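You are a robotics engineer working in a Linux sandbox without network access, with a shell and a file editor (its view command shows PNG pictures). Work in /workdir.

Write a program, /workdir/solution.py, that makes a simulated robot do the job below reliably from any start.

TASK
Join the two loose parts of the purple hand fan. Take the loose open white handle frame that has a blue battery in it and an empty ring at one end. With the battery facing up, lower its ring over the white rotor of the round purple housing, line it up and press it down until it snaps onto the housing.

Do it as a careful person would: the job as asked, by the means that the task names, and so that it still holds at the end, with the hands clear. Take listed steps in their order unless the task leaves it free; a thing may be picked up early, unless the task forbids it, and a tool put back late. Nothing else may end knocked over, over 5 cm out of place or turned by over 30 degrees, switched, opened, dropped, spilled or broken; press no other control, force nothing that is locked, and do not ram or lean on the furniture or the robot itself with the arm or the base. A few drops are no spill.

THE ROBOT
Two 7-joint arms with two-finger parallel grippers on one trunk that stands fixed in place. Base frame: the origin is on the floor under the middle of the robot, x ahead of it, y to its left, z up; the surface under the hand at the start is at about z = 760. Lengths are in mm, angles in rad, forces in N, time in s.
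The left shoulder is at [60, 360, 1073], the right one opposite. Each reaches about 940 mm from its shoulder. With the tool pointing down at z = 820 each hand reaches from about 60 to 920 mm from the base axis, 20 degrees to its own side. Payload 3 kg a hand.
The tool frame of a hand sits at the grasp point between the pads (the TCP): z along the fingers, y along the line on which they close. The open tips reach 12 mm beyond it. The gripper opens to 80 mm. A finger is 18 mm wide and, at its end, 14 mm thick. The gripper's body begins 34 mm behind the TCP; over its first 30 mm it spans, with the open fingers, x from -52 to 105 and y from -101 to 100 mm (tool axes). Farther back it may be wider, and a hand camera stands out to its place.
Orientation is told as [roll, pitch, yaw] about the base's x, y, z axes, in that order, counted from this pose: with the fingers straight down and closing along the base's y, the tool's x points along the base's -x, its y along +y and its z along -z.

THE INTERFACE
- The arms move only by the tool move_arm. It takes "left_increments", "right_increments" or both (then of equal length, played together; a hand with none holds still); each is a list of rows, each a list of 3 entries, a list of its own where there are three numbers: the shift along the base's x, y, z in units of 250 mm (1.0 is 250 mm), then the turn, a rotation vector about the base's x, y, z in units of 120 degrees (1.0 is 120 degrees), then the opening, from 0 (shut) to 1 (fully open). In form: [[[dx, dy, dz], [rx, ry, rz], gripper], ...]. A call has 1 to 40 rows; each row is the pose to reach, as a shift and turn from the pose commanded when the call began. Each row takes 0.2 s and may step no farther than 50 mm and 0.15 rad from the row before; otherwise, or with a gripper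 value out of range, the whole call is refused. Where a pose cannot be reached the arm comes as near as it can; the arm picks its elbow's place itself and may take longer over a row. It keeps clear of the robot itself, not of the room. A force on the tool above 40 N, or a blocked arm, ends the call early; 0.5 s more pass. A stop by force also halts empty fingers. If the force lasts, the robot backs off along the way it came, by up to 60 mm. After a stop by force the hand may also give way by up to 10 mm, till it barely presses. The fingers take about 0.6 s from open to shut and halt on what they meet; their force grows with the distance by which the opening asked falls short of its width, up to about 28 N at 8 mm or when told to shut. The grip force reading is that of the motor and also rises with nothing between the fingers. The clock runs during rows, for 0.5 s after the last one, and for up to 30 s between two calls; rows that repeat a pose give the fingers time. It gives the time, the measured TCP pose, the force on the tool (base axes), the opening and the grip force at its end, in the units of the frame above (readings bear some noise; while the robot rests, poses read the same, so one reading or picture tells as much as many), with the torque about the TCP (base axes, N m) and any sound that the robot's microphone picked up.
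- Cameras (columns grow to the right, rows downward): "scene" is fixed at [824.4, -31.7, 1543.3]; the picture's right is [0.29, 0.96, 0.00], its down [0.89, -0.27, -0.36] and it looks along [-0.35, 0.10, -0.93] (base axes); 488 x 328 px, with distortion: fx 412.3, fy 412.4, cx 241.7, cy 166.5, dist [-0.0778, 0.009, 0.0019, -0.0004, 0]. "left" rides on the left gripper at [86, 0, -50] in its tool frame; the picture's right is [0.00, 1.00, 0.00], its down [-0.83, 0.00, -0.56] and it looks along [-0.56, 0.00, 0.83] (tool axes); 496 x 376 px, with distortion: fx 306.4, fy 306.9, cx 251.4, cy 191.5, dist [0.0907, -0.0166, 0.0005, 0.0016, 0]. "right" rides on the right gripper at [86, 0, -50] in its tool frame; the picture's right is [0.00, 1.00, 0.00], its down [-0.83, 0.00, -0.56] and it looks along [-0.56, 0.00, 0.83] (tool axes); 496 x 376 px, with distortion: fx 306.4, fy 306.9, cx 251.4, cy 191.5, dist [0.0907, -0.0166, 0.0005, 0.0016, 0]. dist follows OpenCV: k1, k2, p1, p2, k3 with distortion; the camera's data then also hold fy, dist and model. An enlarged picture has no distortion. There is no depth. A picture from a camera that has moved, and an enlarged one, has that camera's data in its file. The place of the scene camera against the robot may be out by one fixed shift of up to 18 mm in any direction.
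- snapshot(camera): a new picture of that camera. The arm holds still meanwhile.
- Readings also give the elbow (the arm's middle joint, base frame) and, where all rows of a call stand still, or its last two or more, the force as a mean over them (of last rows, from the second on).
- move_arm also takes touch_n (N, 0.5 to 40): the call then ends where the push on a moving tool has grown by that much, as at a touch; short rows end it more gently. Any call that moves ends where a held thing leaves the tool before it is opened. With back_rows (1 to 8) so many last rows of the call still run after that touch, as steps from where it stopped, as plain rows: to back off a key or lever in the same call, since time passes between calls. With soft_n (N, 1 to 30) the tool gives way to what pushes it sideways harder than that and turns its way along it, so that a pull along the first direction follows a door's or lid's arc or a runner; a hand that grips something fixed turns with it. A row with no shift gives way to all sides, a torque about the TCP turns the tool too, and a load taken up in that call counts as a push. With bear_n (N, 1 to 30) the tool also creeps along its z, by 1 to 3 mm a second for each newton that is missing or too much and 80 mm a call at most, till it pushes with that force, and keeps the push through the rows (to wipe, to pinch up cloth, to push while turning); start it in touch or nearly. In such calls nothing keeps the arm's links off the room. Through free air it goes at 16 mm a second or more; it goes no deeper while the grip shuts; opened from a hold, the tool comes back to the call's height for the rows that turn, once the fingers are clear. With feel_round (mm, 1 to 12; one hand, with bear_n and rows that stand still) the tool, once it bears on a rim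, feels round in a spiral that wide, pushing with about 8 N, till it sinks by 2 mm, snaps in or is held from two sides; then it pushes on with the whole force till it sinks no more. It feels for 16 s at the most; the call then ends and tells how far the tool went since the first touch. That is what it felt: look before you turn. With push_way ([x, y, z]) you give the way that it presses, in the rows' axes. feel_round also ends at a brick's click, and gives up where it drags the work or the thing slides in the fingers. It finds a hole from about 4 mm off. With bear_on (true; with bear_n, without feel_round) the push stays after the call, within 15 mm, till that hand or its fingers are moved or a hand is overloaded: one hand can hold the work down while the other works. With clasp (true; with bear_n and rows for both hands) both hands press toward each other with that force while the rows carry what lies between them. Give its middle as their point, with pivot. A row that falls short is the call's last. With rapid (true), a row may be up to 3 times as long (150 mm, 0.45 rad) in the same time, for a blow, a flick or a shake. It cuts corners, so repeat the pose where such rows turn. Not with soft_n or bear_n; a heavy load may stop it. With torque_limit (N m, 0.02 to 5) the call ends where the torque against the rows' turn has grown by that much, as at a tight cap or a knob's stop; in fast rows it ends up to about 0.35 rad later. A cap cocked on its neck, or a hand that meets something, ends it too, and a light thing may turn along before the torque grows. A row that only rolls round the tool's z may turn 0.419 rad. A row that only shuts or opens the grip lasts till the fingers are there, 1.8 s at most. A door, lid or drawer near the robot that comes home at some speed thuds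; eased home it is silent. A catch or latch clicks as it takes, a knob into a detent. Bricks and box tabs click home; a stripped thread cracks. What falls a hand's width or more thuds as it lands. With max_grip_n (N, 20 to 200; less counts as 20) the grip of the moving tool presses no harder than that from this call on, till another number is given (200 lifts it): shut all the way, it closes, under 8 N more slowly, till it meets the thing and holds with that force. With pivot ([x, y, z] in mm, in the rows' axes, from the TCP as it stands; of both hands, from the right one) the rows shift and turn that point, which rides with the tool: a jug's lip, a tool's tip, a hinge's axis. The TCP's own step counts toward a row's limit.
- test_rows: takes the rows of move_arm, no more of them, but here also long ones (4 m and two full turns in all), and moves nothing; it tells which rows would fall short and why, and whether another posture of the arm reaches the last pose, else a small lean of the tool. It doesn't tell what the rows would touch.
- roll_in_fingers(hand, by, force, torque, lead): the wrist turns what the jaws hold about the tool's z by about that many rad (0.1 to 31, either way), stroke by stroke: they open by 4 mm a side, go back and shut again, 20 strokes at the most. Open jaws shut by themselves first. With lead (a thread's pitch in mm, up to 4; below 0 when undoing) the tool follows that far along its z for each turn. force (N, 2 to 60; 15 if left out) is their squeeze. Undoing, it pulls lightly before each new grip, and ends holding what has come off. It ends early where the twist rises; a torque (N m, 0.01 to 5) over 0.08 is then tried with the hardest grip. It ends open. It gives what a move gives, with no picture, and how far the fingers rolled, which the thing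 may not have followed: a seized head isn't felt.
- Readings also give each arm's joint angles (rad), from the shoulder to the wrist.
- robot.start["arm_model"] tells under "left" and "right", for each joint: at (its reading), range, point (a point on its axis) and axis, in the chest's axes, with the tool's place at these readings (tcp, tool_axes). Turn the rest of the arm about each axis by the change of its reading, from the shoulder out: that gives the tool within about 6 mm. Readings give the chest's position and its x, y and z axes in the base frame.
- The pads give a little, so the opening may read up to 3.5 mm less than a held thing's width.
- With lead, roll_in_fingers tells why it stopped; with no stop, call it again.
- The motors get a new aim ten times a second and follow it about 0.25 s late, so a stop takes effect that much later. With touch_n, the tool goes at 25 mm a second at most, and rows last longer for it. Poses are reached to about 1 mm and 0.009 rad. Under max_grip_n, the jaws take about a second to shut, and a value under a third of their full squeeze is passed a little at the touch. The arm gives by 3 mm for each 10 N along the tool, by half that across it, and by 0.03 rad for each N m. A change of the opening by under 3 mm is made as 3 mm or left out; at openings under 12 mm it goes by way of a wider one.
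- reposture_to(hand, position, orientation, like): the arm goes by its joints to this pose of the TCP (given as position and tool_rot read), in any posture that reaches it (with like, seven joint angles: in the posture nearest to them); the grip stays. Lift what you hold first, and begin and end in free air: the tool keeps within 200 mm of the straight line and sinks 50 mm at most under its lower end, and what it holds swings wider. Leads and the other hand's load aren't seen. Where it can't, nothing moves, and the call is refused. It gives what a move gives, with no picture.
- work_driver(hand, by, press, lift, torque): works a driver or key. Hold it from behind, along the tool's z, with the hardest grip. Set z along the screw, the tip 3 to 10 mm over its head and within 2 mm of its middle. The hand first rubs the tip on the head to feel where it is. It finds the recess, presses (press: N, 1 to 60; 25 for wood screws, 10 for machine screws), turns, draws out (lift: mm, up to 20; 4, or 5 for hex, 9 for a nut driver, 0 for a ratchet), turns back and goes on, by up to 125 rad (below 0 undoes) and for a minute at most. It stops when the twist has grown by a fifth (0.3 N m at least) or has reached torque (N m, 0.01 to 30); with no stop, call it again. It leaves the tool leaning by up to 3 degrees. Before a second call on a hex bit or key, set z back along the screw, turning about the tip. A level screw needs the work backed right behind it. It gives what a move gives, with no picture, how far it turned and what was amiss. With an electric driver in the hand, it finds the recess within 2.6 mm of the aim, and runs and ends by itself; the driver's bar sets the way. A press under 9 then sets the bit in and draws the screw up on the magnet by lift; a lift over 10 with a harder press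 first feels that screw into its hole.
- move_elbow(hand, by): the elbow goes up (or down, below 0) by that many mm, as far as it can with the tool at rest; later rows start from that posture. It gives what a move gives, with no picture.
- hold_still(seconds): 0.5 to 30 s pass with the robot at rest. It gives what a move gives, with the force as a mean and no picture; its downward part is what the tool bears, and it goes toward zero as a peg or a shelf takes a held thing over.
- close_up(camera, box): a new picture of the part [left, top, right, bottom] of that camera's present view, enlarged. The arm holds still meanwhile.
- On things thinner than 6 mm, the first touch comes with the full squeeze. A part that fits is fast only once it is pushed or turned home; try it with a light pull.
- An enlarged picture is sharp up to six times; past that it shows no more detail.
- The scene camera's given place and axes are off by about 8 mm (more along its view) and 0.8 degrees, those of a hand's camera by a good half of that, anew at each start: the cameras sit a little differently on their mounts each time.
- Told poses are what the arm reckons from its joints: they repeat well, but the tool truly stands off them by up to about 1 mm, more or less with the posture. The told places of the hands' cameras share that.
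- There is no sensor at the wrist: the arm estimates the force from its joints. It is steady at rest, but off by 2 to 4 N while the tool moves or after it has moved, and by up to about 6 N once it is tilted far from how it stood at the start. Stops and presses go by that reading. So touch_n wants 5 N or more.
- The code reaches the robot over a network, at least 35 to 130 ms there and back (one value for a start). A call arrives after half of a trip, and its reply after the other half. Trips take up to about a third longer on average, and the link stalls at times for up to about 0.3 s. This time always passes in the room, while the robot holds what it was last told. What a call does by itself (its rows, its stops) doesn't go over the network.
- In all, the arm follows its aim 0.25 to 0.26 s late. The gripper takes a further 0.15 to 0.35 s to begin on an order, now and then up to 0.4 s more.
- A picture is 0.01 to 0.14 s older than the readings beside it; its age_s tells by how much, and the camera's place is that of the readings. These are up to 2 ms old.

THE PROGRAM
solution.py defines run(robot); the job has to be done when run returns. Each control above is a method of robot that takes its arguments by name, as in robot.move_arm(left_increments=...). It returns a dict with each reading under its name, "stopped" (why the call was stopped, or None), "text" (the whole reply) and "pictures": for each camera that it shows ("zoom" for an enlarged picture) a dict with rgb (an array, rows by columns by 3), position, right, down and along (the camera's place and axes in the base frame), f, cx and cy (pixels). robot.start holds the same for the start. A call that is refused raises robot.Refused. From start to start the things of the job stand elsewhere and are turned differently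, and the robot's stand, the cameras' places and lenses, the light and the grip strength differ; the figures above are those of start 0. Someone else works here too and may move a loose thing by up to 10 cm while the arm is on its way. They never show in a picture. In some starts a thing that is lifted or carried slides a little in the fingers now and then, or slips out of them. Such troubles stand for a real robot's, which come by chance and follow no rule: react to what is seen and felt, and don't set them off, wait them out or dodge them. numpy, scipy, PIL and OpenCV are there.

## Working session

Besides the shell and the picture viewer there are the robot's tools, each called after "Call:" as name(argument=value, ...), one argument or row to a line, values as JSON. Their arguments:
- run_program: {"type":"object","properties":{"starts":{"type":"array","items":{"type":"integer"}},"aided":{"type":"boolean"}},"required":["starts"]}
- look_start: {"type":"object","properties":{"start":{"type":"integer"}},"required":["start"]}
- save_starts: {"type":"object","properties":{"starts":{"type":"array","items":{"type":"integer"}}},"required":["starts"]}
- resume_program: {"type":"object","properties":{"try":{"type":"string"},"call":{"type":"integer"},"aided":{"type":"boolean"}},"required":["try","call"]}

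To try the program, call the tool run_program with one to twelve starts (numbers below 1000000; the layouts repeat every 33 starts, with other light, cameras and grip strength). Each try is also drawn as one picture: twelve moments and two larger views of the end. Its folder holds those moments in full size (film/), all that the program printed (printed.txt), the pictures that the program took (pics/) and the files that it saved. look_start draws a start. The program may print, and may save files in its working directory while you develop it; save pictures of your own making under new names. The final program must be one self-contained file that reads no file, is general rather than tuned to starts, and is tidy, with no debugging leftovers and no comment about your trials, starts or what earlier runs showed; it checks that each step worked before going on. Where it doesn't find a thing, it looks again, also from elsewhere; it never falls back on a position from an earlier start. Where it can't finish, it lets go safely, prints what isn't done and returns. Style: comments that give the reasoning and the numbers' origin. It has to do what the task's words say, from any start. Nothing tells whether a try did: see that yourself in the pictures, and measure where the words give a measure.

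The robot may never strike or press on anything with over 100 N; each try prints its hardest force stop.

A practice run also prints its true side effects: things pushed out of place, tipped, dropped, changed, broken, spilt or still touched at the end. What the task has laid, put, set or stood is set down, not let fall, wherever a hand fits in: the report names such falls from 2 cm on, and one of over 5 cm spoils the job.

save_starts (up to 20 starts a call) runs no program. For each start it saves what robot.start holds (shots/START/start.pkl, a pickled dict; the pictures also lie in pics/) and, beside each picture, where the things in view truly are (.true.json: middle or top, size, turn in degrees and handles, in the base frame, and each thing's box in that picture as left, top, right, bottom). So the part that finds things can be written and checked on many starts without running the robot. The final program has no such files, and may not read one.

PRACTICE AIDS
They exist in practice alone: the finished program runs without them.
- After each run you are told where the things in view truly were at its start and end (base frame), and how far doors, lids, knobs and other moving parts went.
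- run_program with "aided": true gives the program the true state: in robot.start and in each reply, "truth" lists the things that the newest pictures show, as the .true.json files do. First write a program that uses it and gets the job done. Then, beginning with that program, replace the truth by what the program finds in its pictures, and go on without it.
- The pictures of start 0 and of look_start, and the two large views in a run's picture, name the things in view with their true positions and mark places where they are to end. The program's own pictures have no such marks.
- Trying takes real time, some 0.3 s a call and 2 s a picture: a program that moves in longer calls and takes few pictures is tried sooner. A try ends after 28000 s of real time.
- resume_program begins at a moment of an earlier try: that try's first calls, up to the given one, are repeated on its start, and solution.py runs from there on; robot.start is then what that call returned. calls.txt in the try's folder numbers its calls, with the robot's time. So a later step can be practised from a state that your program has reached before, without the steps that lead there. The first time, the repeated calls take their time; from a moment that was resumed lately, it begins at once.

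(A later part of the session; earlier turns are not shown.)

```bash
cd /workdir; cat dev/src/p6_plan.py dev/src/p5_map.py
```

```text
# ---------------------------------------------------------------------------------- planning

NARROW, WIDE = 46.0, 74.0         # openings: round the handle or the rotor; round the housing
GRIP_AT = 56.0                    # behind the frame's button, and the whole ring stays in view
GRIPS_AT = (GRIP_AT, 70, 84, 98, 112, 124)       # these will do just to lay it somewhere else
SEAT_Z = 14.0                     # height of the frame's floor with its ring in the housing
HOVER_Z = ROTOR_Z + 10
DETOUR, NO_ROOM = 12, 60          # costs: of laying the frame down on the way; of a place ruled out
LEANS = RAD([0, 7, 14, 20, -7, -13, -17, -21])   # any more and the hand meets the battery or rotor
FOOTPRINT = np.concatenate([circle(RING_OUT, RING_FOOT)[::3], block(np.linspace(25, TAIL, 12), [-17, 0, 17], [0])])

Hold = namedtuple("Hold", "arm lean at")                   # how a hand holds the frame
Shift = namedtuple("Shift", "arm grip path")               # the housing's way to a better place
Press = namedtuple("Press", "arm lean angle")              # the hand on the ring; angle to the handle
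Plan = namedtuple("Plan", "cost shift hold direct press")


def cheapest(options):
    """The possible ones of some (cost, ...), the cheapest first."""
    return sorted((option for option in options if np.isfinite(option[0])), key=lambda option: option[0])


def best_of(options):
    return next(iter(cheapest(options)), (np.inf, None))


def lean_cost(pitch):
    """Upright is best. Leaning back, the camera comes close to the ring and sees it less well."""
    return 9 * pitch if pitch > 0 else 100 * pitch ** 2


def hand_points(opening):
    """The undersides of fingers, body and camera, in the tool's axes."""
    def fingers(ys, z):
        ys = opening / 2 + np.array(ys)
        return block([-9, -3, 3, 9], np.r_[ys, -ys], [z])
    camera = block(np.linspace(70, 105, 5), np.linspace(-22, 22, 6), [-34])     # its face slants up from there
    return np.concatenate([fingers([2, 8, 14], FINGER_TIP), fingers([20], -10), fingers([28], -25),
                           block(np.linspace(-40, 40, 11), np.linspace(-101, 101, 26), [-34]),
                           camera + np.outer(105 - camera[:, 0], [0, 0, -np.tan(CAMERA_SLANT)])])


def holding(frame, hold):
    """The stance that holds the frame's side walls, the fingertips 3.5 mm over its floor."""
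    height = 3.5 + FINGER_TIP * np.cos(hold.lean) + 9 * abs(np.sin(hold.lean))
    return Stance(place(frame, [hold.at, 0, height]), heading(frame), hold.lean + pitch_of(frame))


def pressing(housing, press):
    """The stance that has two fingertips on the ring, left and right of the rotor."""
    tips = Stance(housing.p + (SEAT_Z + RING_Z) * UP, heading(housing) + press.angle, press.lean)
    # A leaning finger touches with its corner, which belongs over the ring's middle.
    return tips._replace(p=place(tips.pose, [7 * (press.lean > 0), 0, -FINGER_TIP]))


def lifted(pose, mm):
    return Pose(pose.p + mm * UP, pose.R)


def standing(pose, table):
    """The pose set upright on the table."""
    return Pose(np.r_[pose.p[:2], table], turn("z", heading(pose)))


def shifted(housing, angle, slide):
    """The housing swung round its cooling plate and slid toward it.

    The plate trails on its leads. It hardly turns or moves while the housing swings by up to 50
    degrees about a point 28 mm toward it, and goes up to 38 mm away from it or 20 mm nearer.
    """
    return nudge(housing, np.r_[slide * way(PLATE_WAY), 0, 0, angle], 28 * way(PLATE_WAY))


class Planner:
    # Once let go, the handle slopes from the housing down to the table.
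    HANDLE = block(np.linspace(36, TAIL, 20), np.linspace(-WALL_OUT, WALL_OUT, 7), [0])
    HANDLE[:, 2] = SEAT_Z * (TAIL - HANDLE[:, 0]) / (TAIL - RIM_OUT)

    def __init__(self, arms, table_map, housing, frame):
        self.arms, self.map, self.housing, self.frame = arms, table_map, housing, frame
        self.in_things = table_map.obstacles(4)
        self.near_things = table_map.obstacles(14)
        self.in_things_or_housing = table_map.obstacles(4, housing=housing)
        self.in_things_or_frame = table_map.obstacles(4, frame=frame)

    def hand_cost(self, arm, stance, opening, depth_in):
        blocked = depth_in(place(stance.pose, hand_points(opening))) > -2
        return np.inf if blocked else arm.strain(stance)

    def room_cost(self, housing):
        """How badly the handle would lie on a housing that stands like this."""
        handle = place(housing, self.HANDLE)
        cost = NO_ROOM * (self.in_things(handle) > 5) + 12 * (self.near_things(handle) > 5)
        # The tail has to come down on the table, and the housing has to stand on it.
        inside = self.map.inside[self.map.cells(place(housing, [[TAIL - 4, 0, 0], [95, 0, 0], [0, 0, 0]]))]
        return cost + 12 * (inside[0] < 8) + NO_ROOM * (inside[1] < 8 or inside[2] < 24)

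    def pick_cost(self, frame, hold):
        if np.linalg.norm((place(frame, [hold.at, 0, 0]) - hold.arm.shoulder)[:2]) > 805 + 230 * abs(hold.lean):
            return np.inf                         # plainly too far, which saves working out the posture
        return self.hand_cost(hold.arm, holding(frame, hold), NARROW, self.in_things_or_housing)

    def press(self, housing):
        """The best (cost, Press)."""
        presses = [Press(arm, lean, angle) for arm in self.arms for lean in RAD([0, 8, 16])
                   for angle in RAD([0, 25, -25, 180, 155, -155])]
        return best_of((self.hand_cost(press.arm, pressing(housing, press), NARROW, self.in_things)
                        + lean_cost(press.lean) + 0.5 * abs(np.sin(press.angle)) + 0.3 * (abs(press.angle) > 1), press)
                       for press in presses)

    def shift(self, goal):
        """The best (cost, Shift) that takes the housing by its wall, clear of the notch."""
        change = chain(inverse(self.housing), goal)
        pivot = 28 * way(PLATE_WAY)
        step = np.r_[place(change, pivot) - pivot, 0, 0, heading(change)]
        path = [nudge(self.housing, step * k, pivot) for k in np.linspace(0, 1, 7)]
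        if any(self.in_things_or_frame(place(pose, circle(RIM_OUT, 3))) > 5 for pose in path[1:]):
            return np.inf, None
        options = []
        for arm in self.arms:
            for angle in RAD([0, 25, -25, 180, 155, -155]):
                for pitch in RAD([0, 10, -10]):
                    stances = [Stance(pose.p + RIM_Z * UP, heading(self.housing) + step[5] * k + angle, pitch)
                               for pose, k in zip(path, np.linspace(0, 1, 7))]
                    # The wrist cannot pass its stop with the housing in the fingers.
                    if np.ptp([arm.unwound(s).yaw - s.yaw for s in stances]) < 1:
                        cost = max(self.hand_cost(arm, s, WIDE, self.in_things_or_frame) for s in stances[::3])
                        options.append((cost + lean_cost(pitch), Shift(arm, stances[0], stances)))
        return best_of(options)

    def seating_holds(self, housing):
        """(cost, Hold) for the ways to hold the frame over a housing that stands like this."""
        options = []
        for hold in [Hold(arm, lean, GRIP_AT) for arm in self.arms for lean in LEANS]:
            seat, hover = (holding(lifted(housing, z), hold) for z in (SEAT_Z, HOVER_Z))
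            cost = max(self.hand_cost(hold.arm, seat, NARROW, self.in_things), hold.arm.strain(hover))
            options.append((cost + lean_cost(hold.lean), hold))
        return cheapest(options)

    def picking_holds(self):
        """(cost, Hold) for the ways to pick the frame up where it lies."""
        holds = [Hold(arm, lean, at) for arm in self.arms for lean in LEANS[:4] for at in GRIPS_AT]
        return cheapest((self.pick_cost(self.frame, hold) + lean_cost(hold.lean) + abs(hold.at - BALANCE_AT) / 15, hold)
                        for hold in holds)

    def rescue_hold(self):
        """For a frame that may lie anyhow: at its balance point, the camera leaning clear of the ring."""
        holds = [Hold(arm, lean, at) for arm in self.arms for lean in LEANS for at in GRIPS_AT]
        return best_of((self.pick_cost(self.frame, hold) + 30 * abs(hold.lean - RAD(14))
                        + abs(hold.at - BALANCE_AT) / 10, hold) for hold in holds)[1]

    def best_hold(self, housing):
        """(cost, Hold, whether the frame can be taken straight from where it lies)."""
        options = []
        for cost, hold in self.seating_holds(housing):
            fetch = self.pick_cost(self.frame, hold)
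            options.append((cost + min(fetch, DETOUR), hold, fetch < DETOUR))
        return min(options, key=lambda option: option[0], default=(np.inf, None, False))

    def plan(self, home):
        """The cheapest way to join the parts; the housing stays within safe moves from home."""
        moved = np.linalg.norm(self.housing.p - home.p) > 5     # then only real need moves it again
        places = [(0, None)] + [(6 + 24 * moved + 5 * abs(angle) + abs(slide) / 10, shifted(home, angle, slide))
                                for angle in RAD(np.arange(-50, 51, 10)) for slide in (0, -13, -26, -38, 10, 20)]
        rooms = [self.room_cost(goal or self.housing) for _, goal in places]
        places = [(cost + room, goal) for (cost, goal), room in zip(places, rooms) if room < NO_ROOM]
        best = Plan(np.inf, None, None, False, None)
        for cost, goal in sorted(places, key=lambda entry: entry[0]):
            if cost >= best.cost:
                break
            hold_cost, hold, direct = self.best_hold(goal or self.housing)
            if cost + hold_cost < best.cost:
                press_cost, press = self.press(goal or self.housing)
                shift_cost, shift = self.shift(goal) if goal else (0, None)
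                cost += hold_cost + press_cost + shift_cost
                if cost < best.cost:
                    best = Plan(cost, shift, hold, direct, press)
        return best if best.hold else None

    def fall_cost(self, frame):
        """How badly the frame would land if it slipped out of the fingers here."""
        frame = standing(frame, self.map.table)
        u, v, _ = place(inverse(frame), self.housing.p)
        # On the housing it stays upright only if its ring comes straight at the rotor.
        on_housing = -45 < u < TAIL + 20 and abs(v) < 48 and (abs(v) > 10 or u > 15)
        on_things = self.in_things(place(frame, FOOTPRINT * [1, 1, 0])) > 12
        off_table = self.map.inside[self.map.cells(place(frame, [[0, 0, 0], [BALANCE_AT, 0, 0]]))].min() < 15
        return 1 * on_housing + 1 * on_things + 3 * off_table

    def route(self, arm, goal, in_hand):
        """Level stances, 16 mm apart, on the safest way to carry the frame to the goal."""
        start = arm.aim._replace(p=np.r_[arm.aim.p[:2], goal.p[2]])
        corners = [goal._replace(p=goal.p + turn("z", goal.yaw) @ offset)
                   for offset in block(*[[65, -65, 0, 130, -130]] * 2, [0])]
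        behind = goal._replace(p=goal.p + 65 * way(goal.yaw))
        detours = [[]] + [[c] for c in corners] + [[c, behind] for c in corners]
        options = []
        for via in detours:
            route = [start] + path_through([start, *via, goal], 16)
            cost = sum(0.15 + self.fall_cost(chain(s.pose, in_hand)) for s in route)
            options.append((cost + sum(map(arm.strain, via)), route))
        return best_of(options)[1]

    def bare_spots(self, frame, keep_off):
        """(cost, pose) of places near the frame where it could lie, keep_off from the housing."""
        footprint = np.concatenate([block(np.linspace(-34, TAIL + 6, 24), np.linspace(-32, 32, 9), [0]),
                                    block([GRIP_AT - 12, GRIP_AT + 12], [-44, 44], [0])])
        # The frame balances well ahead of its last 25 mm, so these may hang over the table's edge.
        support = block([-RING_OUT, TAIL - 25, TAIL + 10], [-WALL_OUT, WALL_OUT], [0])
        empty = self.map.bare | (self.map.inside < 6)
        middle_now = place(frame, [65, 0, 0])
        middles = level_grid(middle_now, 400, 15, self.map.table).reshape(-1, 3)
        options = []
        for angle in RAD(np.arange(-165, 181, 15)):
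            R = turn("z", heading(frame) + angle)
            origins = middles - R @ [65, 0, 0]
            inside = self.map.inside[self.map.cells(origins[:, None] + support @ R.T)]
            origins, inside = (a[inside[:, :4].min(1) > 4] for a in (origins, inside))
            points = origins[:, None] + footprint @ R.T
            free = (empty[self.map.cells(points)].mean(1) > 0.99) & (self.near_things(points) < 0)
            free &= np.linalg.norm(points - self.housing.p, axis=2).min(1) > keep_off
            ways = np.linspace(middle_now, origins + R @ [65, 0, 0], 10)[..., :2]
            over_housing = np.linalg.norm(ways[3:] - self.housing.p[:2], axis=2).min(0) < 60
            costs = (np.linalg.norm(ways[-1] - ways[0], axis=1) / 60 + abs(angle) + 3 * over_housing
                     + 3 * (1 - ramp(inside.min(1), 0, 15)))
            options += [(cost, Pose(origin, R)) for cost, origin in zip(costs[free], origins[free])]
        return cheapest(options)

    def resting_place(self, frame, keep_off, *choices):
        """The best bare spot that one hold out of each choice can reach, and the first of these holds."""
        best = (np.inf, None, None)
        least = sum(choice[0][0] for choice in choices) if all(choices) else np.inf
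        for cost, pose in self.bare_spots(frame, keep_off):
            if cost + least >= best[0]:
                break
            picks = []
            for choice in choices:
                picks += cheapest((extra + self.pick_cost(pose, hold), hold) for extra, hold in choice)[:1]
            if len(picks) == len(choices) and cost + sum(extra for extra, _ in picks) < best[0]:
                best = (cost + sum(extra for extra, _ in picks), pose, picks[0][1])
        return best[1:]
# ------------------------------------------------------------------ what stands on the table

STEREO_CELL = 1.5
LOWEST = 7.0                      # anything lower is lost in the map's noise
TALLEST = 70.0                    # a whole fan, the tallest thing near the parts


def stereo_points(views, table):
    """Points of the things in the first view, from views taken side by side and looking down.

    The pictures are laid flat on the table; whatever stands above it then appears shifted from
    one to the next, by more the higher it is. Only outlines and patterns give points.
    """
    eye = views[0].camera.p
    grid = level_grid(eye, 300, STEREO_CELL, table)
    size = grid.shape[1::-1]
    flats = [view.lay_flat(grid) for view in views]
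    detail = [cv2.GaussianBlur(rgb, (0, 0), 0.7) - cv2.GaussianBlur(rgb, (0, 0), 3) for rgb, _ in flats]
    usable = [ndimage.binary_erosion(known, iterations=5).astype(np.float32) for _, known in flats]
    # Even steps in that shift, from the floor to about 130 mm over the table.
    shifts = np.arange(-0.68, 0.5, 0.0125)
    costs = []
    for shift in shifts:
        height = (eye[2] - table) * shift / (1 + shift)
        total, count = 0, 1e-3
        for view, image, ok in zip(views[1:], detail[1:], usable[1:]):
            other = view.camera.p
            near, far = (1 - height / (e[2] - table) for e in (eye, other))
            origin = other + (eye + (grid[0, 0] - eye) * near - other) / far
            offset = (origin - grid[0, 0]) / STEREO_CELL
            warp = np.array([[near / far, 0, offset[0]], [0, near / far, offset[1]]])
            image, ok = (cv2.warpAffine(a, warp, size, flags=cv2.INTER_LINEAR | cv2.WARP_INVERSE_MAP)
                         for a in (image, ok))
            total = total + ok * cv2.transform(cv2.absdiff(image, detail[0]), np.ones((1, 3)))
            count = count + ok
        costs.append(np.where(count > 1.9, cv2.GaussianBlur(total, (0, 0), 1.7), np.inf))
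    costs = np.array(costs)
    best = np.clip(costs.argmin(0), 1, len(shifts) - 2)
    before, least, after = (np.minimum(np.take_along_axis(costs, best[None] + k, 0)[0], 1e6) for k in (-1, 0, 1))
    costs[np.abs(np.arange(len(shifts))[:, None, None] - best) <= 4] = np.inf
    rival = costs.min(0)
    sure = (usable[0] > 0) & (np.maximum(before, after) < 1e6) & np.isfinite(rival) & (rival > 1.35 * least + 2)
    fine = np.clip((before - after) / (2 * (before - 2 * least + after) + 1e-6), -0.5, 0.5)
    shift = shifts[best] + 0.0125 * fine
    # A true surface has neighbours at its height; a chance match has not.
    agree = sum(np.roll(sure, d, (0, 1)) & (np.abs(np.roll(shift, d, (0, 1)) - shift) < 0.02)
                for d in np.ndindex(5, 5) for d in [(d[0] - 2, d[1] - 2)])
    # The motor's red lead is limp and belongs to the housing.
    red, blue = tints(flats[0][0])
    lead = ndimage.binary_dilation((red > 0.1) & (red > blue + 0.2), iterations=4)
    # The mat beside an outline borrows its shift, so it is left out.
    keep = sure & (agree >= 12) & ~lead & ~is_mat(*flats[0])
    return eye + (grid[keep] - eye) / (1 + shift[keep, None])


def is_mat(rgb, known):
    """The green of the table's mat; a sheen pales it but keeps its hue."""
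    hue, saturation, _ = cv2.split(cv2.cvtColor(cv2.GaussianBlur(rgb, (0, 0), 0.6) / 255, cv2.COLOR_RGB2HSV))
    greenish = known & (np.abs(hue - 150) < 32) & (saturation > 0.12)
    return greenish & (np.abs(hue - np.median(hue[greenish])) < 22) if greenish.any() else greenish


class TableMap:
    """Heights over the table, where its mat is bare, and how far it reaches; without the parts."""
    CELL = 2.0

    def __init__(self, surveys, table, housing, frame):
        self.table = table
        self.grid = level_grid((650, 0), (550, 900), self.CELL, table)
        self.heights = np.zeros(self.grid.shape[:2], np.float32)
        self.bare = np.zeros(self.grid.shape[:2], bool)
        measured = np.zeros_like(self.bare)
        for views in surveys:
            points = stereo_points(views, table)
            np.maximum.at(self.heights, self.cells(points), points[:, 2] - table)
            flats = [view.lay_flat(self.grid) for view in views]
            self.bare |= np.any([is_mat(*flat) for flat in flats], 0)
            measured |= ndimage.binary_erosion(np.all([known for _, known in flats], 0), iterations=8)
        # Nothing tall floats over bare mat: such a point is a chance match.
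        self.heights[(self.heights > 22) & (ndimage.uniform_filter(self.bare * 1., 9) > 0.9)] = 0
        self.heights = np.minimum(self.heights, TALLEST)
        own = ndimage.distance_transform_edt(self.parts(housing, frame) == 0) * self.CELL < 12
        self.heights[own] = 0
        # So is a raised speck that stands alone; even a wire loop gives more cells than that.
        raised = self.heights >= LOWEST
        labels, _ = ndimage.label(ndimage.binary_dilation(raised, iterations=3))
        self.heights[raised & (np.bincount(labels.ravel(), raised.ravel()) < 20)[labels]] = 0
        self.bare |= own & self.mat_outline()
        self.inside = ndimage.distance_transform_edt(self.mat_outline()) * self.CELL
        unknown = ndimage.binary_opening(~measured & ~self.bare & (self.inside > 8), iterations=2)
        self.heights[unknown], self.unknown = TALLEST, self.grid[unknown]
        # Thin things that stick out of a tall one, like a fan's wire loop, count as part of it.
        near_tall = ndimage.distance_transform_edt(self.heights < 16) * self.CELL < 30
        self.heights = np.maximum(self.heights, 12 * (near_tall & ~self.bare & (self.heights > 3)))

    def mat_outline(self):
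        labels, _ = ndimage.label(ndimage.binary_opening(self.bare, iterations=4))
        large = (np.bincount(labels.ravel()) > 1500)[labels] & (labels > 0)
        mask = np.zeros(self.bare.shape, np.uint8)
        if large.any():
            cv2.fillConvexPoly(mask, cv2.convexHull(cv2.findNonZero(large.astype(np.uint8))), 1)
        return mask > 0

    def cells(self, points):
        index = np.round((points - self.grid[0, 0]) / self.CELL).astype(int)
        return tuple(np.clip(index[..., k], 0, n - 1) for k, n in zip((1, 0), self.heights.shape))

    def parts(self, housing=None, frame=None):
        """Heights of the two parts alone."""
        heights = np.zeros_like(self.heights)
        shapes = [(frame, circle(RING_OUT, 0), RING_Z),
                  (frame, block([0, TAIL], [-WALL_OUT, WALL_OUT], [0]), BATTERY_Z),
                  (housing, circle(RIM_OUT, 0), RIM_Z), (housing, circle(ROTOR_R, 0), ROTOR_Z)]
        for pose, corners, top in shapes:
            if pose is not None:
                rows, columns = self.cells(place(pose, corners))
                cv2.fillConvexPoly(heights, cv2.convexHull(np.stack([columns, rows], 1).astype(np.int32)), top)
        return heights

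    def obstacles(self, margin, housing=None, frame=None):
        """A function that tells how deep the worst of some points lies in something."""
        reach = 2 * int(margin / self.CELL) + 1
        heights = cv2.dilate(np.maximum(self.heights, self.parts(housing, frame)),
                             cv2.getStructuringElement(cv2.MORPH_ELLIPSE, (reach, reach)))
        heights[heights < LOWEST] = -np.inf
        return lambda points: np.max(heights[self.cells(points)] + self.table - points[..., 2], -1)
```

```bash
cd /workdir; cat dev/src/p4_arm.py dev/src/p3_fit.py
```

```text
# ---------------------------------------------------------------------------------- the arms

TOOL_DOWN = np.diag([-1., 1., -1.])
CAMERA_AT = np.array([86., 0., -50.])          # in the tool's axes
CAMERA_SLANT = np.arctan2(0.5613, 0.8277)      # a pitch of this much makes it look straight down
CAMERA_AXES = np.array([[0, 1, 0], [-0.8277, 0, -0.5613], [-0.5613, 0, 0.8277]]).T
FINGER_TIP = 12.0


class Stance(namedtuple("Stance", "p yaw pitch")):
    """A pose of the hand. Its camera looks along yaw; pitch leans the wrist that way."""

    @property
    def pose(self):
        return Pose(self.p, turn("z", self.yaw) @ turn("y", self.pitch) @ TOOL_DOWN)

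    def raised(self, mm):
        return self._replace(p=self.p + mm * UP)


def stance_of(pose):
    R = pose.R @ TOOL_DOWN
    return Stance(pose.p, np.arctan2(-R[0, 1], R[1, 1]), np.arctan2(-R[2, 0], R[2, 2]))


def looking_at(point, distance, yaw, pitch):
    """The stance that has the point in the middle of the hand camera's picture."""
    R = Stance(point, yaw, pitch).pose.R
    return Stance(point - R @ (CAMERA_AT + distance * CAMERA_AXES[:, 2]), yaw, pitch)


def unit(vector):
    return vector / (np.linalg.norm(vector) + 1e-9)


def corner(a, b, opposite):
    """The angle between two sides of a triangle."""
    return np.arccos(np.clip((a * a + b * b - opposite * opposite) / (2 * a * b), -1, 1))


def between(a, b, share):
    return Stance(*(x + (y - x) * share for x, y in zip(a, b)))


def path_through(stances, stride):
    """Steps short enough for one row each, without the first stance."""
    path = []
    for a, b in zip(stances, stances[1:]):
        steps = max(np.linalg.norm(b.p - a.p) / stride, np.hypot(b.yaw - a.yaw, b.pitch - a.pitch) / 0.13)
        n = int(np.ceil(steps - 1e-6))
        path += [between(a, b, k / n) for k in range(1, n + 1)]
    return path or [stances[-1]]


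class Arm:
    # From the arm model: shoulder to elbow and elbow to wrist, the angles of the links' axes to
    # these lines, and the wrist's offsets across and along the tool.
    UPPER, FORE, UPPER_ANGLE, FORE_ANGLE = 326.6, 392.8, 0.255, 0.212
    WRIST_ACROSS, WRIST_ALONG = 88.0, 207.0
    LONGEST = 713.0                            # a little short of the straight arm

    def __init__(self, robot, side):
        self.robot, self.side, self.reading = robot, side, robot.start
        model = robot.start["arm_model"][side]
        chest = Pose(np.array(robot.start["chest position"]), np.array(robot.start["chest axes"]).T)
        self.shoulder = place(chest, model["point"][0])
        self.roll_range = model["range"][6]
        # One arm is the other's mirror image: its joints 1, 3, 5 and 7 count the other way round.
        self.sense = np.sign(model["axis"][0][2])
        self.opening = min(self.read("finger_gap"), 80.)
        self.heard_snap = False
        self.adopt_reading()

    def read(self, name):
        return self.reading[f"{self.side}_{name}"]

    @property
    def tool(self):
        R = Rotation.from_euler("xyz", self.read("tool_rot")).as_matrix() @ TOOL_DOWN
        return Pose(np.array(self.read("position"), float), R)

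    def azimuth(self, point):
        return np.arctan2(*(point - self.shoulder)[1::-1])

    def adopt_reading(self):
        """After a stop the pose last commanded is about where the hand stands."""
        self.aim = stance_of(self.tool)
        near = self.azimuth(self.aim.p) - self.sense * self.read("joint angles")[6]
        self.aim = self.aim._replace(yaw=near + wrap(self.aim.yaw - near))
        self.commanded, self.settled = self.tool, False

    def posture(self, stance):
        """With the elbow on top: the distance from shoulder to wrist, and the seven joints."""
        R = stance.pose.R
        flange = stance.p - self.WRIST_ALONG * R[:, 2]
        across = way(self.azimuth(flange))
        for _ in range(5):
            reach = flange - self.WRIST_ACROSS * across - self.shoulder
            stretch = np.linalg.norm(reach)
            rise = np.arcsin(reach[2] / stretch)
            slope = rise - corner(self.FORE, stretch, self.UPPER) - self.FORE_ANGLE
            forearm = np.cos(slope) * unit(reach * [1, 1, 0]) + np.sin(slope) * UP
            across = unit(forearm - forearm @ R[:, 2] * R[:, 2])
        upper = np.pi / 2 - rise - corner(self.UPPER, stretch, self.FORE) - self.UPPER_ANGLE
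        elbow_axis, wrist_axis = np.cross(UP, forearm), np.cross(forearm, R[:, 2])
        twist = np.arctan2(np.cross(elbow_axis, wrist_axis) @ forearm, elbow_axis @ wrist_axis)
        middle = np.mean(self.roll_range)
        roll = middle + wrap(self.sense * np.arctan2(across @ R[:, 1], -across @ R[:, 0]) - middle)
        return stretch, [self.sense * np.arctan2(reach[1], reach[0]), upper, 0., np.pi / 2 - slope - upper,
                         self.sense * twist, np.arccos(forearm @ R[:, 2]), roll]

    def strain(self, stance):
        """0 for an easy pose, more for an awkward one, infinite out of reach."""
        stretch, joints = self.posture(stance)
        # Each hand keeps to its side of the parked other one; a straight wrist turns wildly.
        if (stretch > self.LONGEST or stance.p[1] * np.sign(self.shoulder[1]) < -210
                or joints[5] < 0.3 or abs(joints[4]) > 1.4):
            return np.inf
        # Near the last joint's stop the elbow has to swing aside.
        at_stop = max(self.roll_range[0] + 0.1 - joints[6], joints[6] - self.roll_range[1] + 0.1, 0)
        return max(stretch - 695, 0) / 6 + 8 * at_stop + 10 * max(0.1 - joints[1], 0)

    def reaches(self, stance):
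        """Less strict than strain(), so that a planned pose still passes after a small correction."""
        stretch, joints = self.posture(stance)
        return stretch < self.LONGEST + 4 and joints[5] > 0.1

    def unwound(self, stance, sequel=None):
        """The same stance, its yaw counted so that the wrist's stop is not in the way to it or its sequel."""
        sequel = sequel or stance
        near = self.azimuth(sequel.p) - self.sense * self.posture(sequel)[1][6]
        return stance._replace(yaw=near + wrap(stance.yaw - near))

    def facing(self, stance):
        """The same stance, its yaw counted so that the hand turns to it the short way."""
        return stance._replace(yaw=self.aim.yaw + wrap(stance.yaw - self.aim.yaw))

    def within_reach(self, stance):
        excess = self.posture(stance)[0] - self.LONGEST
        return stance._replace(p=stance.p - max(excess, 0) * way(self.azimuth(stance.p)))

    def route(self, goal, height):
        """Up to the height, across, and down to the goal."""
        start, end = (s.raised(max(height - s.p[2], 0)) for s in (self.aim, goal))
        via = [end]
        if abs(end.yaw - start.yaw) > 1:
            # A wide turn is made with the hand upright, which keeps the wrist bent.
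            via = [between(start, end, k)._replace(pitch=0.) for k in (0.25, 0.75)] + via
        return [start, *[self.within_reach(s) for s in path_through([start] + via, 40)], goal]

    def travel(self, goal, height, **options):
        stop = self.move(*self.route(goal, height), **options)
        if stop:
            raise Trouble(f"the {self.side} arm stopped on its way: {stop}")
        if self.is_twisted() and self.strain(goal) < 0.5:
            self.reading = self.robot.move_elbow(hand=self.side, by=150)

    def is_twisted(self):
        """Whether the elbow has swung aside, where the posture above no longer holds."""
        return abs(self.read("joint angles")[2]) > 0.7

    def reposture(self, stance):
        self.reading = self.robot.reposture_to(
            hand=self.side, position=list(stance.p), orientation=[0., stance.pitch, wrap(stance.yaw)],
            like=[float(angle) for angle in self.posture(stance)[1]])
        self.adopt_reading()

    def play(self, stances, opening, **options):
        rows = [[list((s.p - self.commanded.p) / 250),
                 list(Rotation.from_matrix(s.pose.R @ self.commanded.R.T).as_rotvec() / RAD(120)),
                 opening / 80] for s in stances]
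        self.reading = self.robot.move_arm(**{self.side + "_increments": rows}, **options)
        self.opening, self.aim, self.commanded = opening, stances[-1], stances[-1].pose
        fell_short = "out of reach" in self.reading["text"]
        if self.reading["stopped"] or fell_short:
            self.adopt_reading()
        elif not self.settled and np.linalg.norm(self.read("ft_force")) < 3.5:
            # The reading at a stop is some mm off; the end of the next free move tells it exactly.
            if np.linalg.norm(self.tool.p - self.commanded.p) > 1:
                self.commanded = self.tool
            self.settled = True
        self.heard_snap |= "snap" in str(self.reading.get("heard"))
        return self.reading["stopped"] or ("out of reach" if fell_short else None)

    def move(self, *stances, opening=None, stride=45., **options):
        """Go through the stances; returns why the arm stopped early, or None."""
        path = path_through((self.aim, *stances), stride)
        path.append(path[-1])                     # the arm follows late, so the last row is repeated
        for k in range(0, len(path), 20):         # 20 rows stay within half a turn
            stop = self.play(path[k:k + 20], self.opening if opening is None else opening, **options)
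            if stop:
                return stop
        return None
# ------------------------------------------------------------------- fitting outlines closely
# Both parts have narrow, level top faces that are lighter than what lies beside them. An edge
# model has rows (point, outward), where outward leads from such a face across its edge.

def arc_edge(r, z, outward, *spans):
    """Arcs given in degrees from the part's x axis, on both of its sides."""
    angles = RAD(np.concatenate([np.arange(a, b, 3.) for a, b in spans]))
    angles = np.r_[angles, -angles]
    return np.stack([circle(r, z, angles), circle(outward, 0, angles)], 1)


def side_edge(xs, y, z, outward):
    """Lines along the part's x axis, on both of its sides."""
    return np.array([[[x, side * y, z], [0, side * outward, 0]] for x in xs for side in (1, -1)], float)


RIM_EDGES = np.concatenate([arc_edge(RIM_IN, RIM_Z, -1, (44, 180)), arc_edge(RIM_OUT, RIM_Z, 1, (44, 180))])
NOTCH_EDGES = np.array([[r * way(side * NOTCH_HALF) + RIM_Z * UP, way(side * (NOTCH_HALF - np.pi / 2))]
                        for r in np.linspace(RIM_IN + 0.6, RIM_OUT - 0.4, 6) for side in (1, -1)])
HOUSING_EDGES = np.concatenate([RIM_EDGES, NOTCH_EDGES])
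RING_EDGES = np.concatenate([arc_edge(RING_IN, RING_Z, -1, (22, 180)),
                             arc_edge(RING_STEP, RING_Z, 1, (18, 34), (80, 122), (152, 176)),
                             arc_edge(RING_OUT, RING_Z, 1, (44, 54), (129, 143))])
WALL_XS = np.r_[28:42:3, 52:95:3]              # clips widen the walls between these stretches
FRAME_EDGES = np.concatenate([arc_edge(RING_IN, RING_Z, -1, (22, 180)), side_edge(WALL_XS, WALL_OUT, WALL_Z, 1),
                              side_edge(WALL_XS, WALL_IN, WALL_Z, -1)])
LEDGE_EDGES = arc_edge(RING_OUT, LEDGE_Z, 1, (60, 180))

Fit = namedtuple("Fit", "pose share count")   # share of the count of visible points that fit


def nudge(pose, step, pivot):
    """The pose shifted by step[:3] and turned by step[3:] about pivot, all in its own axes."""
    R = Rotation.from_rotvec(step[3:6]).as_matrix()
    return chain(pose, Pose(step[:3] + pivot - R @ pivot, R))


def lightness(view, sigma):
    """Red plus blue: high on white and on purple, low on the green mat."""
    return cv2.GaussianBlur(view.rgb[..., 0] + view.rgb[..., 2], (0, 0), sigma) + 20


def pixels_per_mm(view, point):
    return view.focal[0] / ((point - view.camera.p) @ view.camera.R[:, 2])


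def edge_contrast(view, light, points, outward):
    """How much lighter it is just inside than just outside (0 where unseen); any shape."""
    inside, outside = (view.project(points + k * outward).reshape(len(points), -1, 2) for k in (-0.9, 0.9))
    a, b = view.sample(light, inside), view.sample(light, outside)
    seen = np.minimum(view.sample(view.clear, inside), view.sample(view.clear, outside)) > 0.99
    return (np.clip((a - b) / (a + b + 1), -0.15, 0.15) * seen).reshape(points.shape[:-1])


def search_pose(view, edges, pose, spans):
    """The best of all shifts (up to spans[:3]) and turns (spans[3:]) about the top face."""
    edges = edges[::max(1, len(edges) // 90) | 1]
    pivot = edges[0, 0] * UP
    light = lightness(view, 0.4 * pixels_per_mm(view, place(pose, pivot)) + 0.3)
    strides = (1.0, 1.0, 2.0, RAD(3), RAD(3), RAD(1))
    ticks = [np.linspace(-s, s, 2 * int(np.ceil(s / d)) + 1) for s, d in zip(spans, strides)]
    shifts = block(*ticks[:3])
    best = (-np.inf, pose)
    for angles in block(*ticks[3:]):
        turned = nudge(pose, np.r_[0, 0, 0, angles], pivot)
        points = place(turned, edges[:, 0]) + (shifts @ pose.R.T)[:, None]
        score = edge_contrast(view, light, points, edges[:, 1] @ turned.R.T).sum(1) - np.abs(angles).sum() / 5
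        if score.max() > best[0]:
            best = (score.max(), Pose(turned.p + pose.R @ shifts[score.argmax()], turned.R))
    return best[1]


def find_edges(view, light, pose, edges, reach):
    """Per model point: its pixel, the edge's normal, how far off the real edge is, and if found."""
    points, outward = place(pose, edges[:, 0]), edges[:, 1] @ pose.R.T
    pixels = view.project(points)
    tangent = view.project(points + 0.1 * np.cross(pose.R[:, 2], outward)) - pixels
    tangent /= np.linalg.norm(tangent, axis=1, keepdims=True) + 1e-9
    normal = tangent[:, ::-1] * [-1, 1]               # seen from above, this points outward
    offsets = np.linspace(-reach - 1, reach + 1, 8 * int(reach + 1) + 1)
    spacing = offsets[1] - offsets[0]
    line = pixels[:, None] + offsets[:, None] * normal[:, None]
    profile = sum(view.sample(light, line + k * tangent[:, None]) for k in (-1, 0, 1))
    drop = -ndimage.gaussian_filter1d(profile, 0.4 / spacing, 1, order=1) / spacing
    drop /= profile.max(1, keepdims=True) + 1
    is_peak = (drop[:, 1:-1] >= drop[:, :-2]) & (drop[:, 1:-1] > drop[:, 2:])
    k = np.argmax(is_peak * drop[:, 1:-1] * np.exp(-(offsets[1:-1] / reach) ** 2), 1) + 1
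    rows = np.arange(len(k))
    before, at, after = drop[rows, k - 1], drop[rows, k], drop[rows, k + 1]
    offset = offsets[k] + spacing * np.clip((before - after) / (2 * (before - 2 * at + after) - 1e-9), -1, 1)
    return pixels, normal, offset, is_peak[rows, k - 1] & (at > 0.012)


def fit_pose(view, edges, pose, spread, expected=None):
    """Robust least squares on the edges; spread is how far the pose may be from the expected."""
    pivot = edges[0, 0] * UP
    expected = expected or pose
    scale = pixels_per_mm(view, place(pose, pivot))
    light = lightness(view, max(0.6, 0.15 * scale))
    points, outward = place(pose, edges[:, 0]), edges[:, 1] @ pose.R.T
    edges = edges[view.sees(points - outward) & view.sees(points + 1.5 * outward)]
    if len(edges) < 30:
        return Fit(pose, 0., len(edges))
    off = chain(inverse(expected), pose)
    # The seventh unknown: by how many pixels light faces look wider than they are.
    step = np.r_[place(off, pivot) - pivot, Rotation.from_matrix(off.R).as_rotvec(), 0]
    stiffness = np.diag(1 / np.square([*spread, 0.4]))
    for reach in (1.2, 1.0, 0.7, 0.5, 0.4, 0.4):
        reach = max(reach * scale, 1.5)
        pose = nudge(expected, step, pivot)
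        pixels, normal, offset, found = find_edges(view, light, pose, edges, reach)
        slopes = np.array([np.sum((view.project(place(nudge(expected, step + 1e-4 * d, pivot), edges[:, 0]))
                                   - pixels) * normal, 1) / 1e-4 + d[6] for d in np.eye(7)]).T
        offset -= step[6]
        change = np.zeros(7)
        for _ in range(4):
            miss = offset - slopes @ change
            # Neighbouring points err alike, so each counts as if it were 0.6 mm uncertain.
            weight = found / (1 + (2.5 * miss / reach) ** 2) / (0.6 * scale) ** 2
            change = np.linalg.solve(slopes.T * weight @ slopes + stiffness,
                                     slopes.T * weight @ offset - stiffness @ step)
        step = step + change
    fitting = found & (np.abs(offset - slopes @ change) < max(0.25 * scale, 0.7))
    return Fit(nudge(expected, step, pivot), fitting.mean(), len(edges))


def past_rotor(view, housing, edges):
    """The edges that the rotor does not hide from this camera."""
    eye = place(inverse(housing), view.camera.p)
    points = edges[:, 0]
    free = np.ones(len(edges), bool)
    # Toward its top the blades are narrow and mostly leave the view free.
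    for z, radius in np.linspace((RIM_Z, ROTOR_R + 2), (ROTOR_Z, ROTOR_R - 5), 5):
        crossing = points + (eye - points) * ((z - points[:, 2]) / (eye[2] - points[:, 2]))[:, None]
        free &= np.hypot(crossing[:, 0], crossing[:, 1]) > radius
    return edges[free]


def search_notch(view, guess, shift):
    """From straight above: the place and turn at which the rim fits, and the sill in its notch."""
    light = lightness(view, 0.4 * pixels_per_mm(view, guess.p) + 0.3)
    angles = RAD(np.arange(0, 360, 4))
    across = np.arange(-shift - 2, shift + 2.5)
    places = guess.p + block(across, across, np.arange(-shift, shift + 1, 2))
    outer, inner, sill = (edge_contrast(view, light, places[:, None] + circle(r, z, angles), circle(out, 0, angles))
                          for r, z, out in ((RIM_OUT, RIM_Z, 1), (RIM_IN, RIM_Z, -1), (RIM_OUT, SILL_Z, 1)))
    rim = outer + inner / 2
    width = int(2 * NOTCH_HALF / angles[1]) | 1
    score = rim.sum(1, keepdims=True) + width * ndimage.uniform_filter1d(sill - rim, width, 1, mode="wrap")
    at, k = np.unravel_index(score.argmax(), score.shape)
    return Pose(places[at], turn("z", angles[k]))


def fit_housing(view, guess, shift, notch_known):
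    """The standing housing, up to shift from the guess; None if it is not there."""
    if notch_known:
        pose = search_pose(view, past_rotor(view, guess, RIM_EDGES), guess, (shift + 2, shift + 2, shift, 0, 0, 0))
    else:
        pose = search_notch(view, guess, shift)
    edges, spread = past_rotor(view, pose, HOUSING_EDGES), (shift, shift, shift, 0.003, 0.003, 0.05)
    pose = fit_pose(view, edges, pose, spread, Pose(guess.p, pose.R)).pose
    pose = search_pose(view, NOTCH_EDGES, pose, (0, 0, 0, 0, 0, RAD(8)))
    fit = fit_pose(view, edges, pose, spread, Pose(guess.p, pose.R))
    return fit if fit.share > 0.62 and fit.count > 45 else None


def fit_frame(view, guess, shift, tilt, edges=None):
    """The frame, up to shift and tilt from the guess; None if it is not there."""
    if edges is None:
        # The ledge round the ring is its outline, except where its side faces the camera.
        sight = unit(place(inverse(guess), view.camera.p))
        edges = np.concatenate([FRAME_EDGES, LEDGE_EDGES[LEDGE_EDGES[:, 1] @ sight < 0.2]])
    pose = search_pose(view, edges, guess, (shift + 2, shift + 2, shift, 0, tilt, RAD(3)))
    fit = fit_pose(view, edges, pose, (shift, shift, shift, 0.003 + tilt / 2, 0.003 + tilt, 0.05), guess)
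    return fit if fit.share > 0.5 and fit.count > 80 else None


def fit_held_frame(view, guess):
    """The ring in front of the camera. The jaws let it slide and tip, but not roll or swing."""
    spread = (5, 3, 5, 0.01, 0.1, 0.01)
    fit = fit_pose(view, RING_EDGES, guess, spread)
    for spans in ((4, 3, 4, 0, RAD(3), 0), (12, 1, 24, 0, RAD(21), 0)):
        if fit.share < 0.75:
            other = fit_pose(view, RING_EDGES, search_pose(view, RING_EDGES, guess, spans), spread)
            fit = max(fit, other, key=lambda f: f.share * f.count)
    return fit if fit.share > 0.5 and fit.count > 80 else None


class Mounts:
    """How the hand cameras truly sit and how high the table is, from all sightings so far.

    A part that stands still must come out at one place from every side. That is linear in the
    cameras' small shifts and turns, the table's height and the places of the parts.
    """

    def __init__(self):
        self.offsets = {"left": np.zeros(6), "right": np.zeros(6)}
        self.table = TABLE_Z
        self.sightings = []

    def correct(self, view):
        view.camera = nudge(view.told, self.offsets[view.side], np.zeros(3))
        return view

    def knows(self, side):
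        return any(seen[0][0] == side for seen in self.sightings)

    def margin(self, side):
        """How far off a part may seem in this hand's pictures: three times the told error at first."""
        return 7 if self.knows(side) else 15

    def learn(self, views, poses, height):
        """Take in one part's poses as fitted in several views; height is that of its top face."""
        self.sightings.append([(view.side, view.told, place(inverse(view.camera), pose.p + height * UP), height)
                               for view, pose in zip(views, poses)])
        n = 13 + 2 * len(self.sightings)
        # Told errors of a hand camera: about 4.5 mm, more along its view, and 0.45 degrees.
        errors = [3.5, 3.5, 5.5, 0.005, 0.005, 0.005]
        rows = [np.eye(13, n) / np.r_[errors, errors, 1.][:, None]]
        values = [np.zeros(13)]
        for k, seen in enumerate(self.sightings):
            for side, told, point, top in seen:
                row = np.zeros((3, n))
                at = 6 * (side == "right")
                row[:, at:at + 6] = np.hstack([-np.eye(3), np.cross(np.eye(3), point)])
                row[:, [13 + 2 * k, 14 + 2 * k, 12]] = told.R.T
                # Distance comes from apparent size and is less sure than direction.
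                distance = np.linalg.norm(point)
                ray = np.outer(point, point) / distance ** 2
                weight = (np.eye(3) - ray) / 0.4 + ray / (0.3 + 0.004 * distance)
                rows.append(weight @ row)
                values.append(weight @ (point + (told.p - (TABLE_Z + top) * UP) @ told.R))
        rows, values = np.vstack(rows), np.concatenate(values)
        solution = np.linalg.lstsq(rows, values, rcond=None)[0]
        if np.abs(rows @ solution - values)[-3 * len(views):].max() > 5:
            self.sightings.pop()
            raise Trouble("a part moved between two pictures")
        self.offsets = {"left": solution[:6], "right": solution[6:12]}
        self.table = TABLE_Z + solution[12]
        yaws = np.array([heading(chain(chain(self.correct_told(view), inverse(view.camera)), pose))
                         for view, pose in zip(views, poses)])
        return Pose(np.r_[solution[-2:], self.table], turn("z", np.angle(np.exp(1j * yaws).sum())))

    def correct_told(self, view):
        return nudge(view.told, self.offsets[view.side], np.zeros(3))
```

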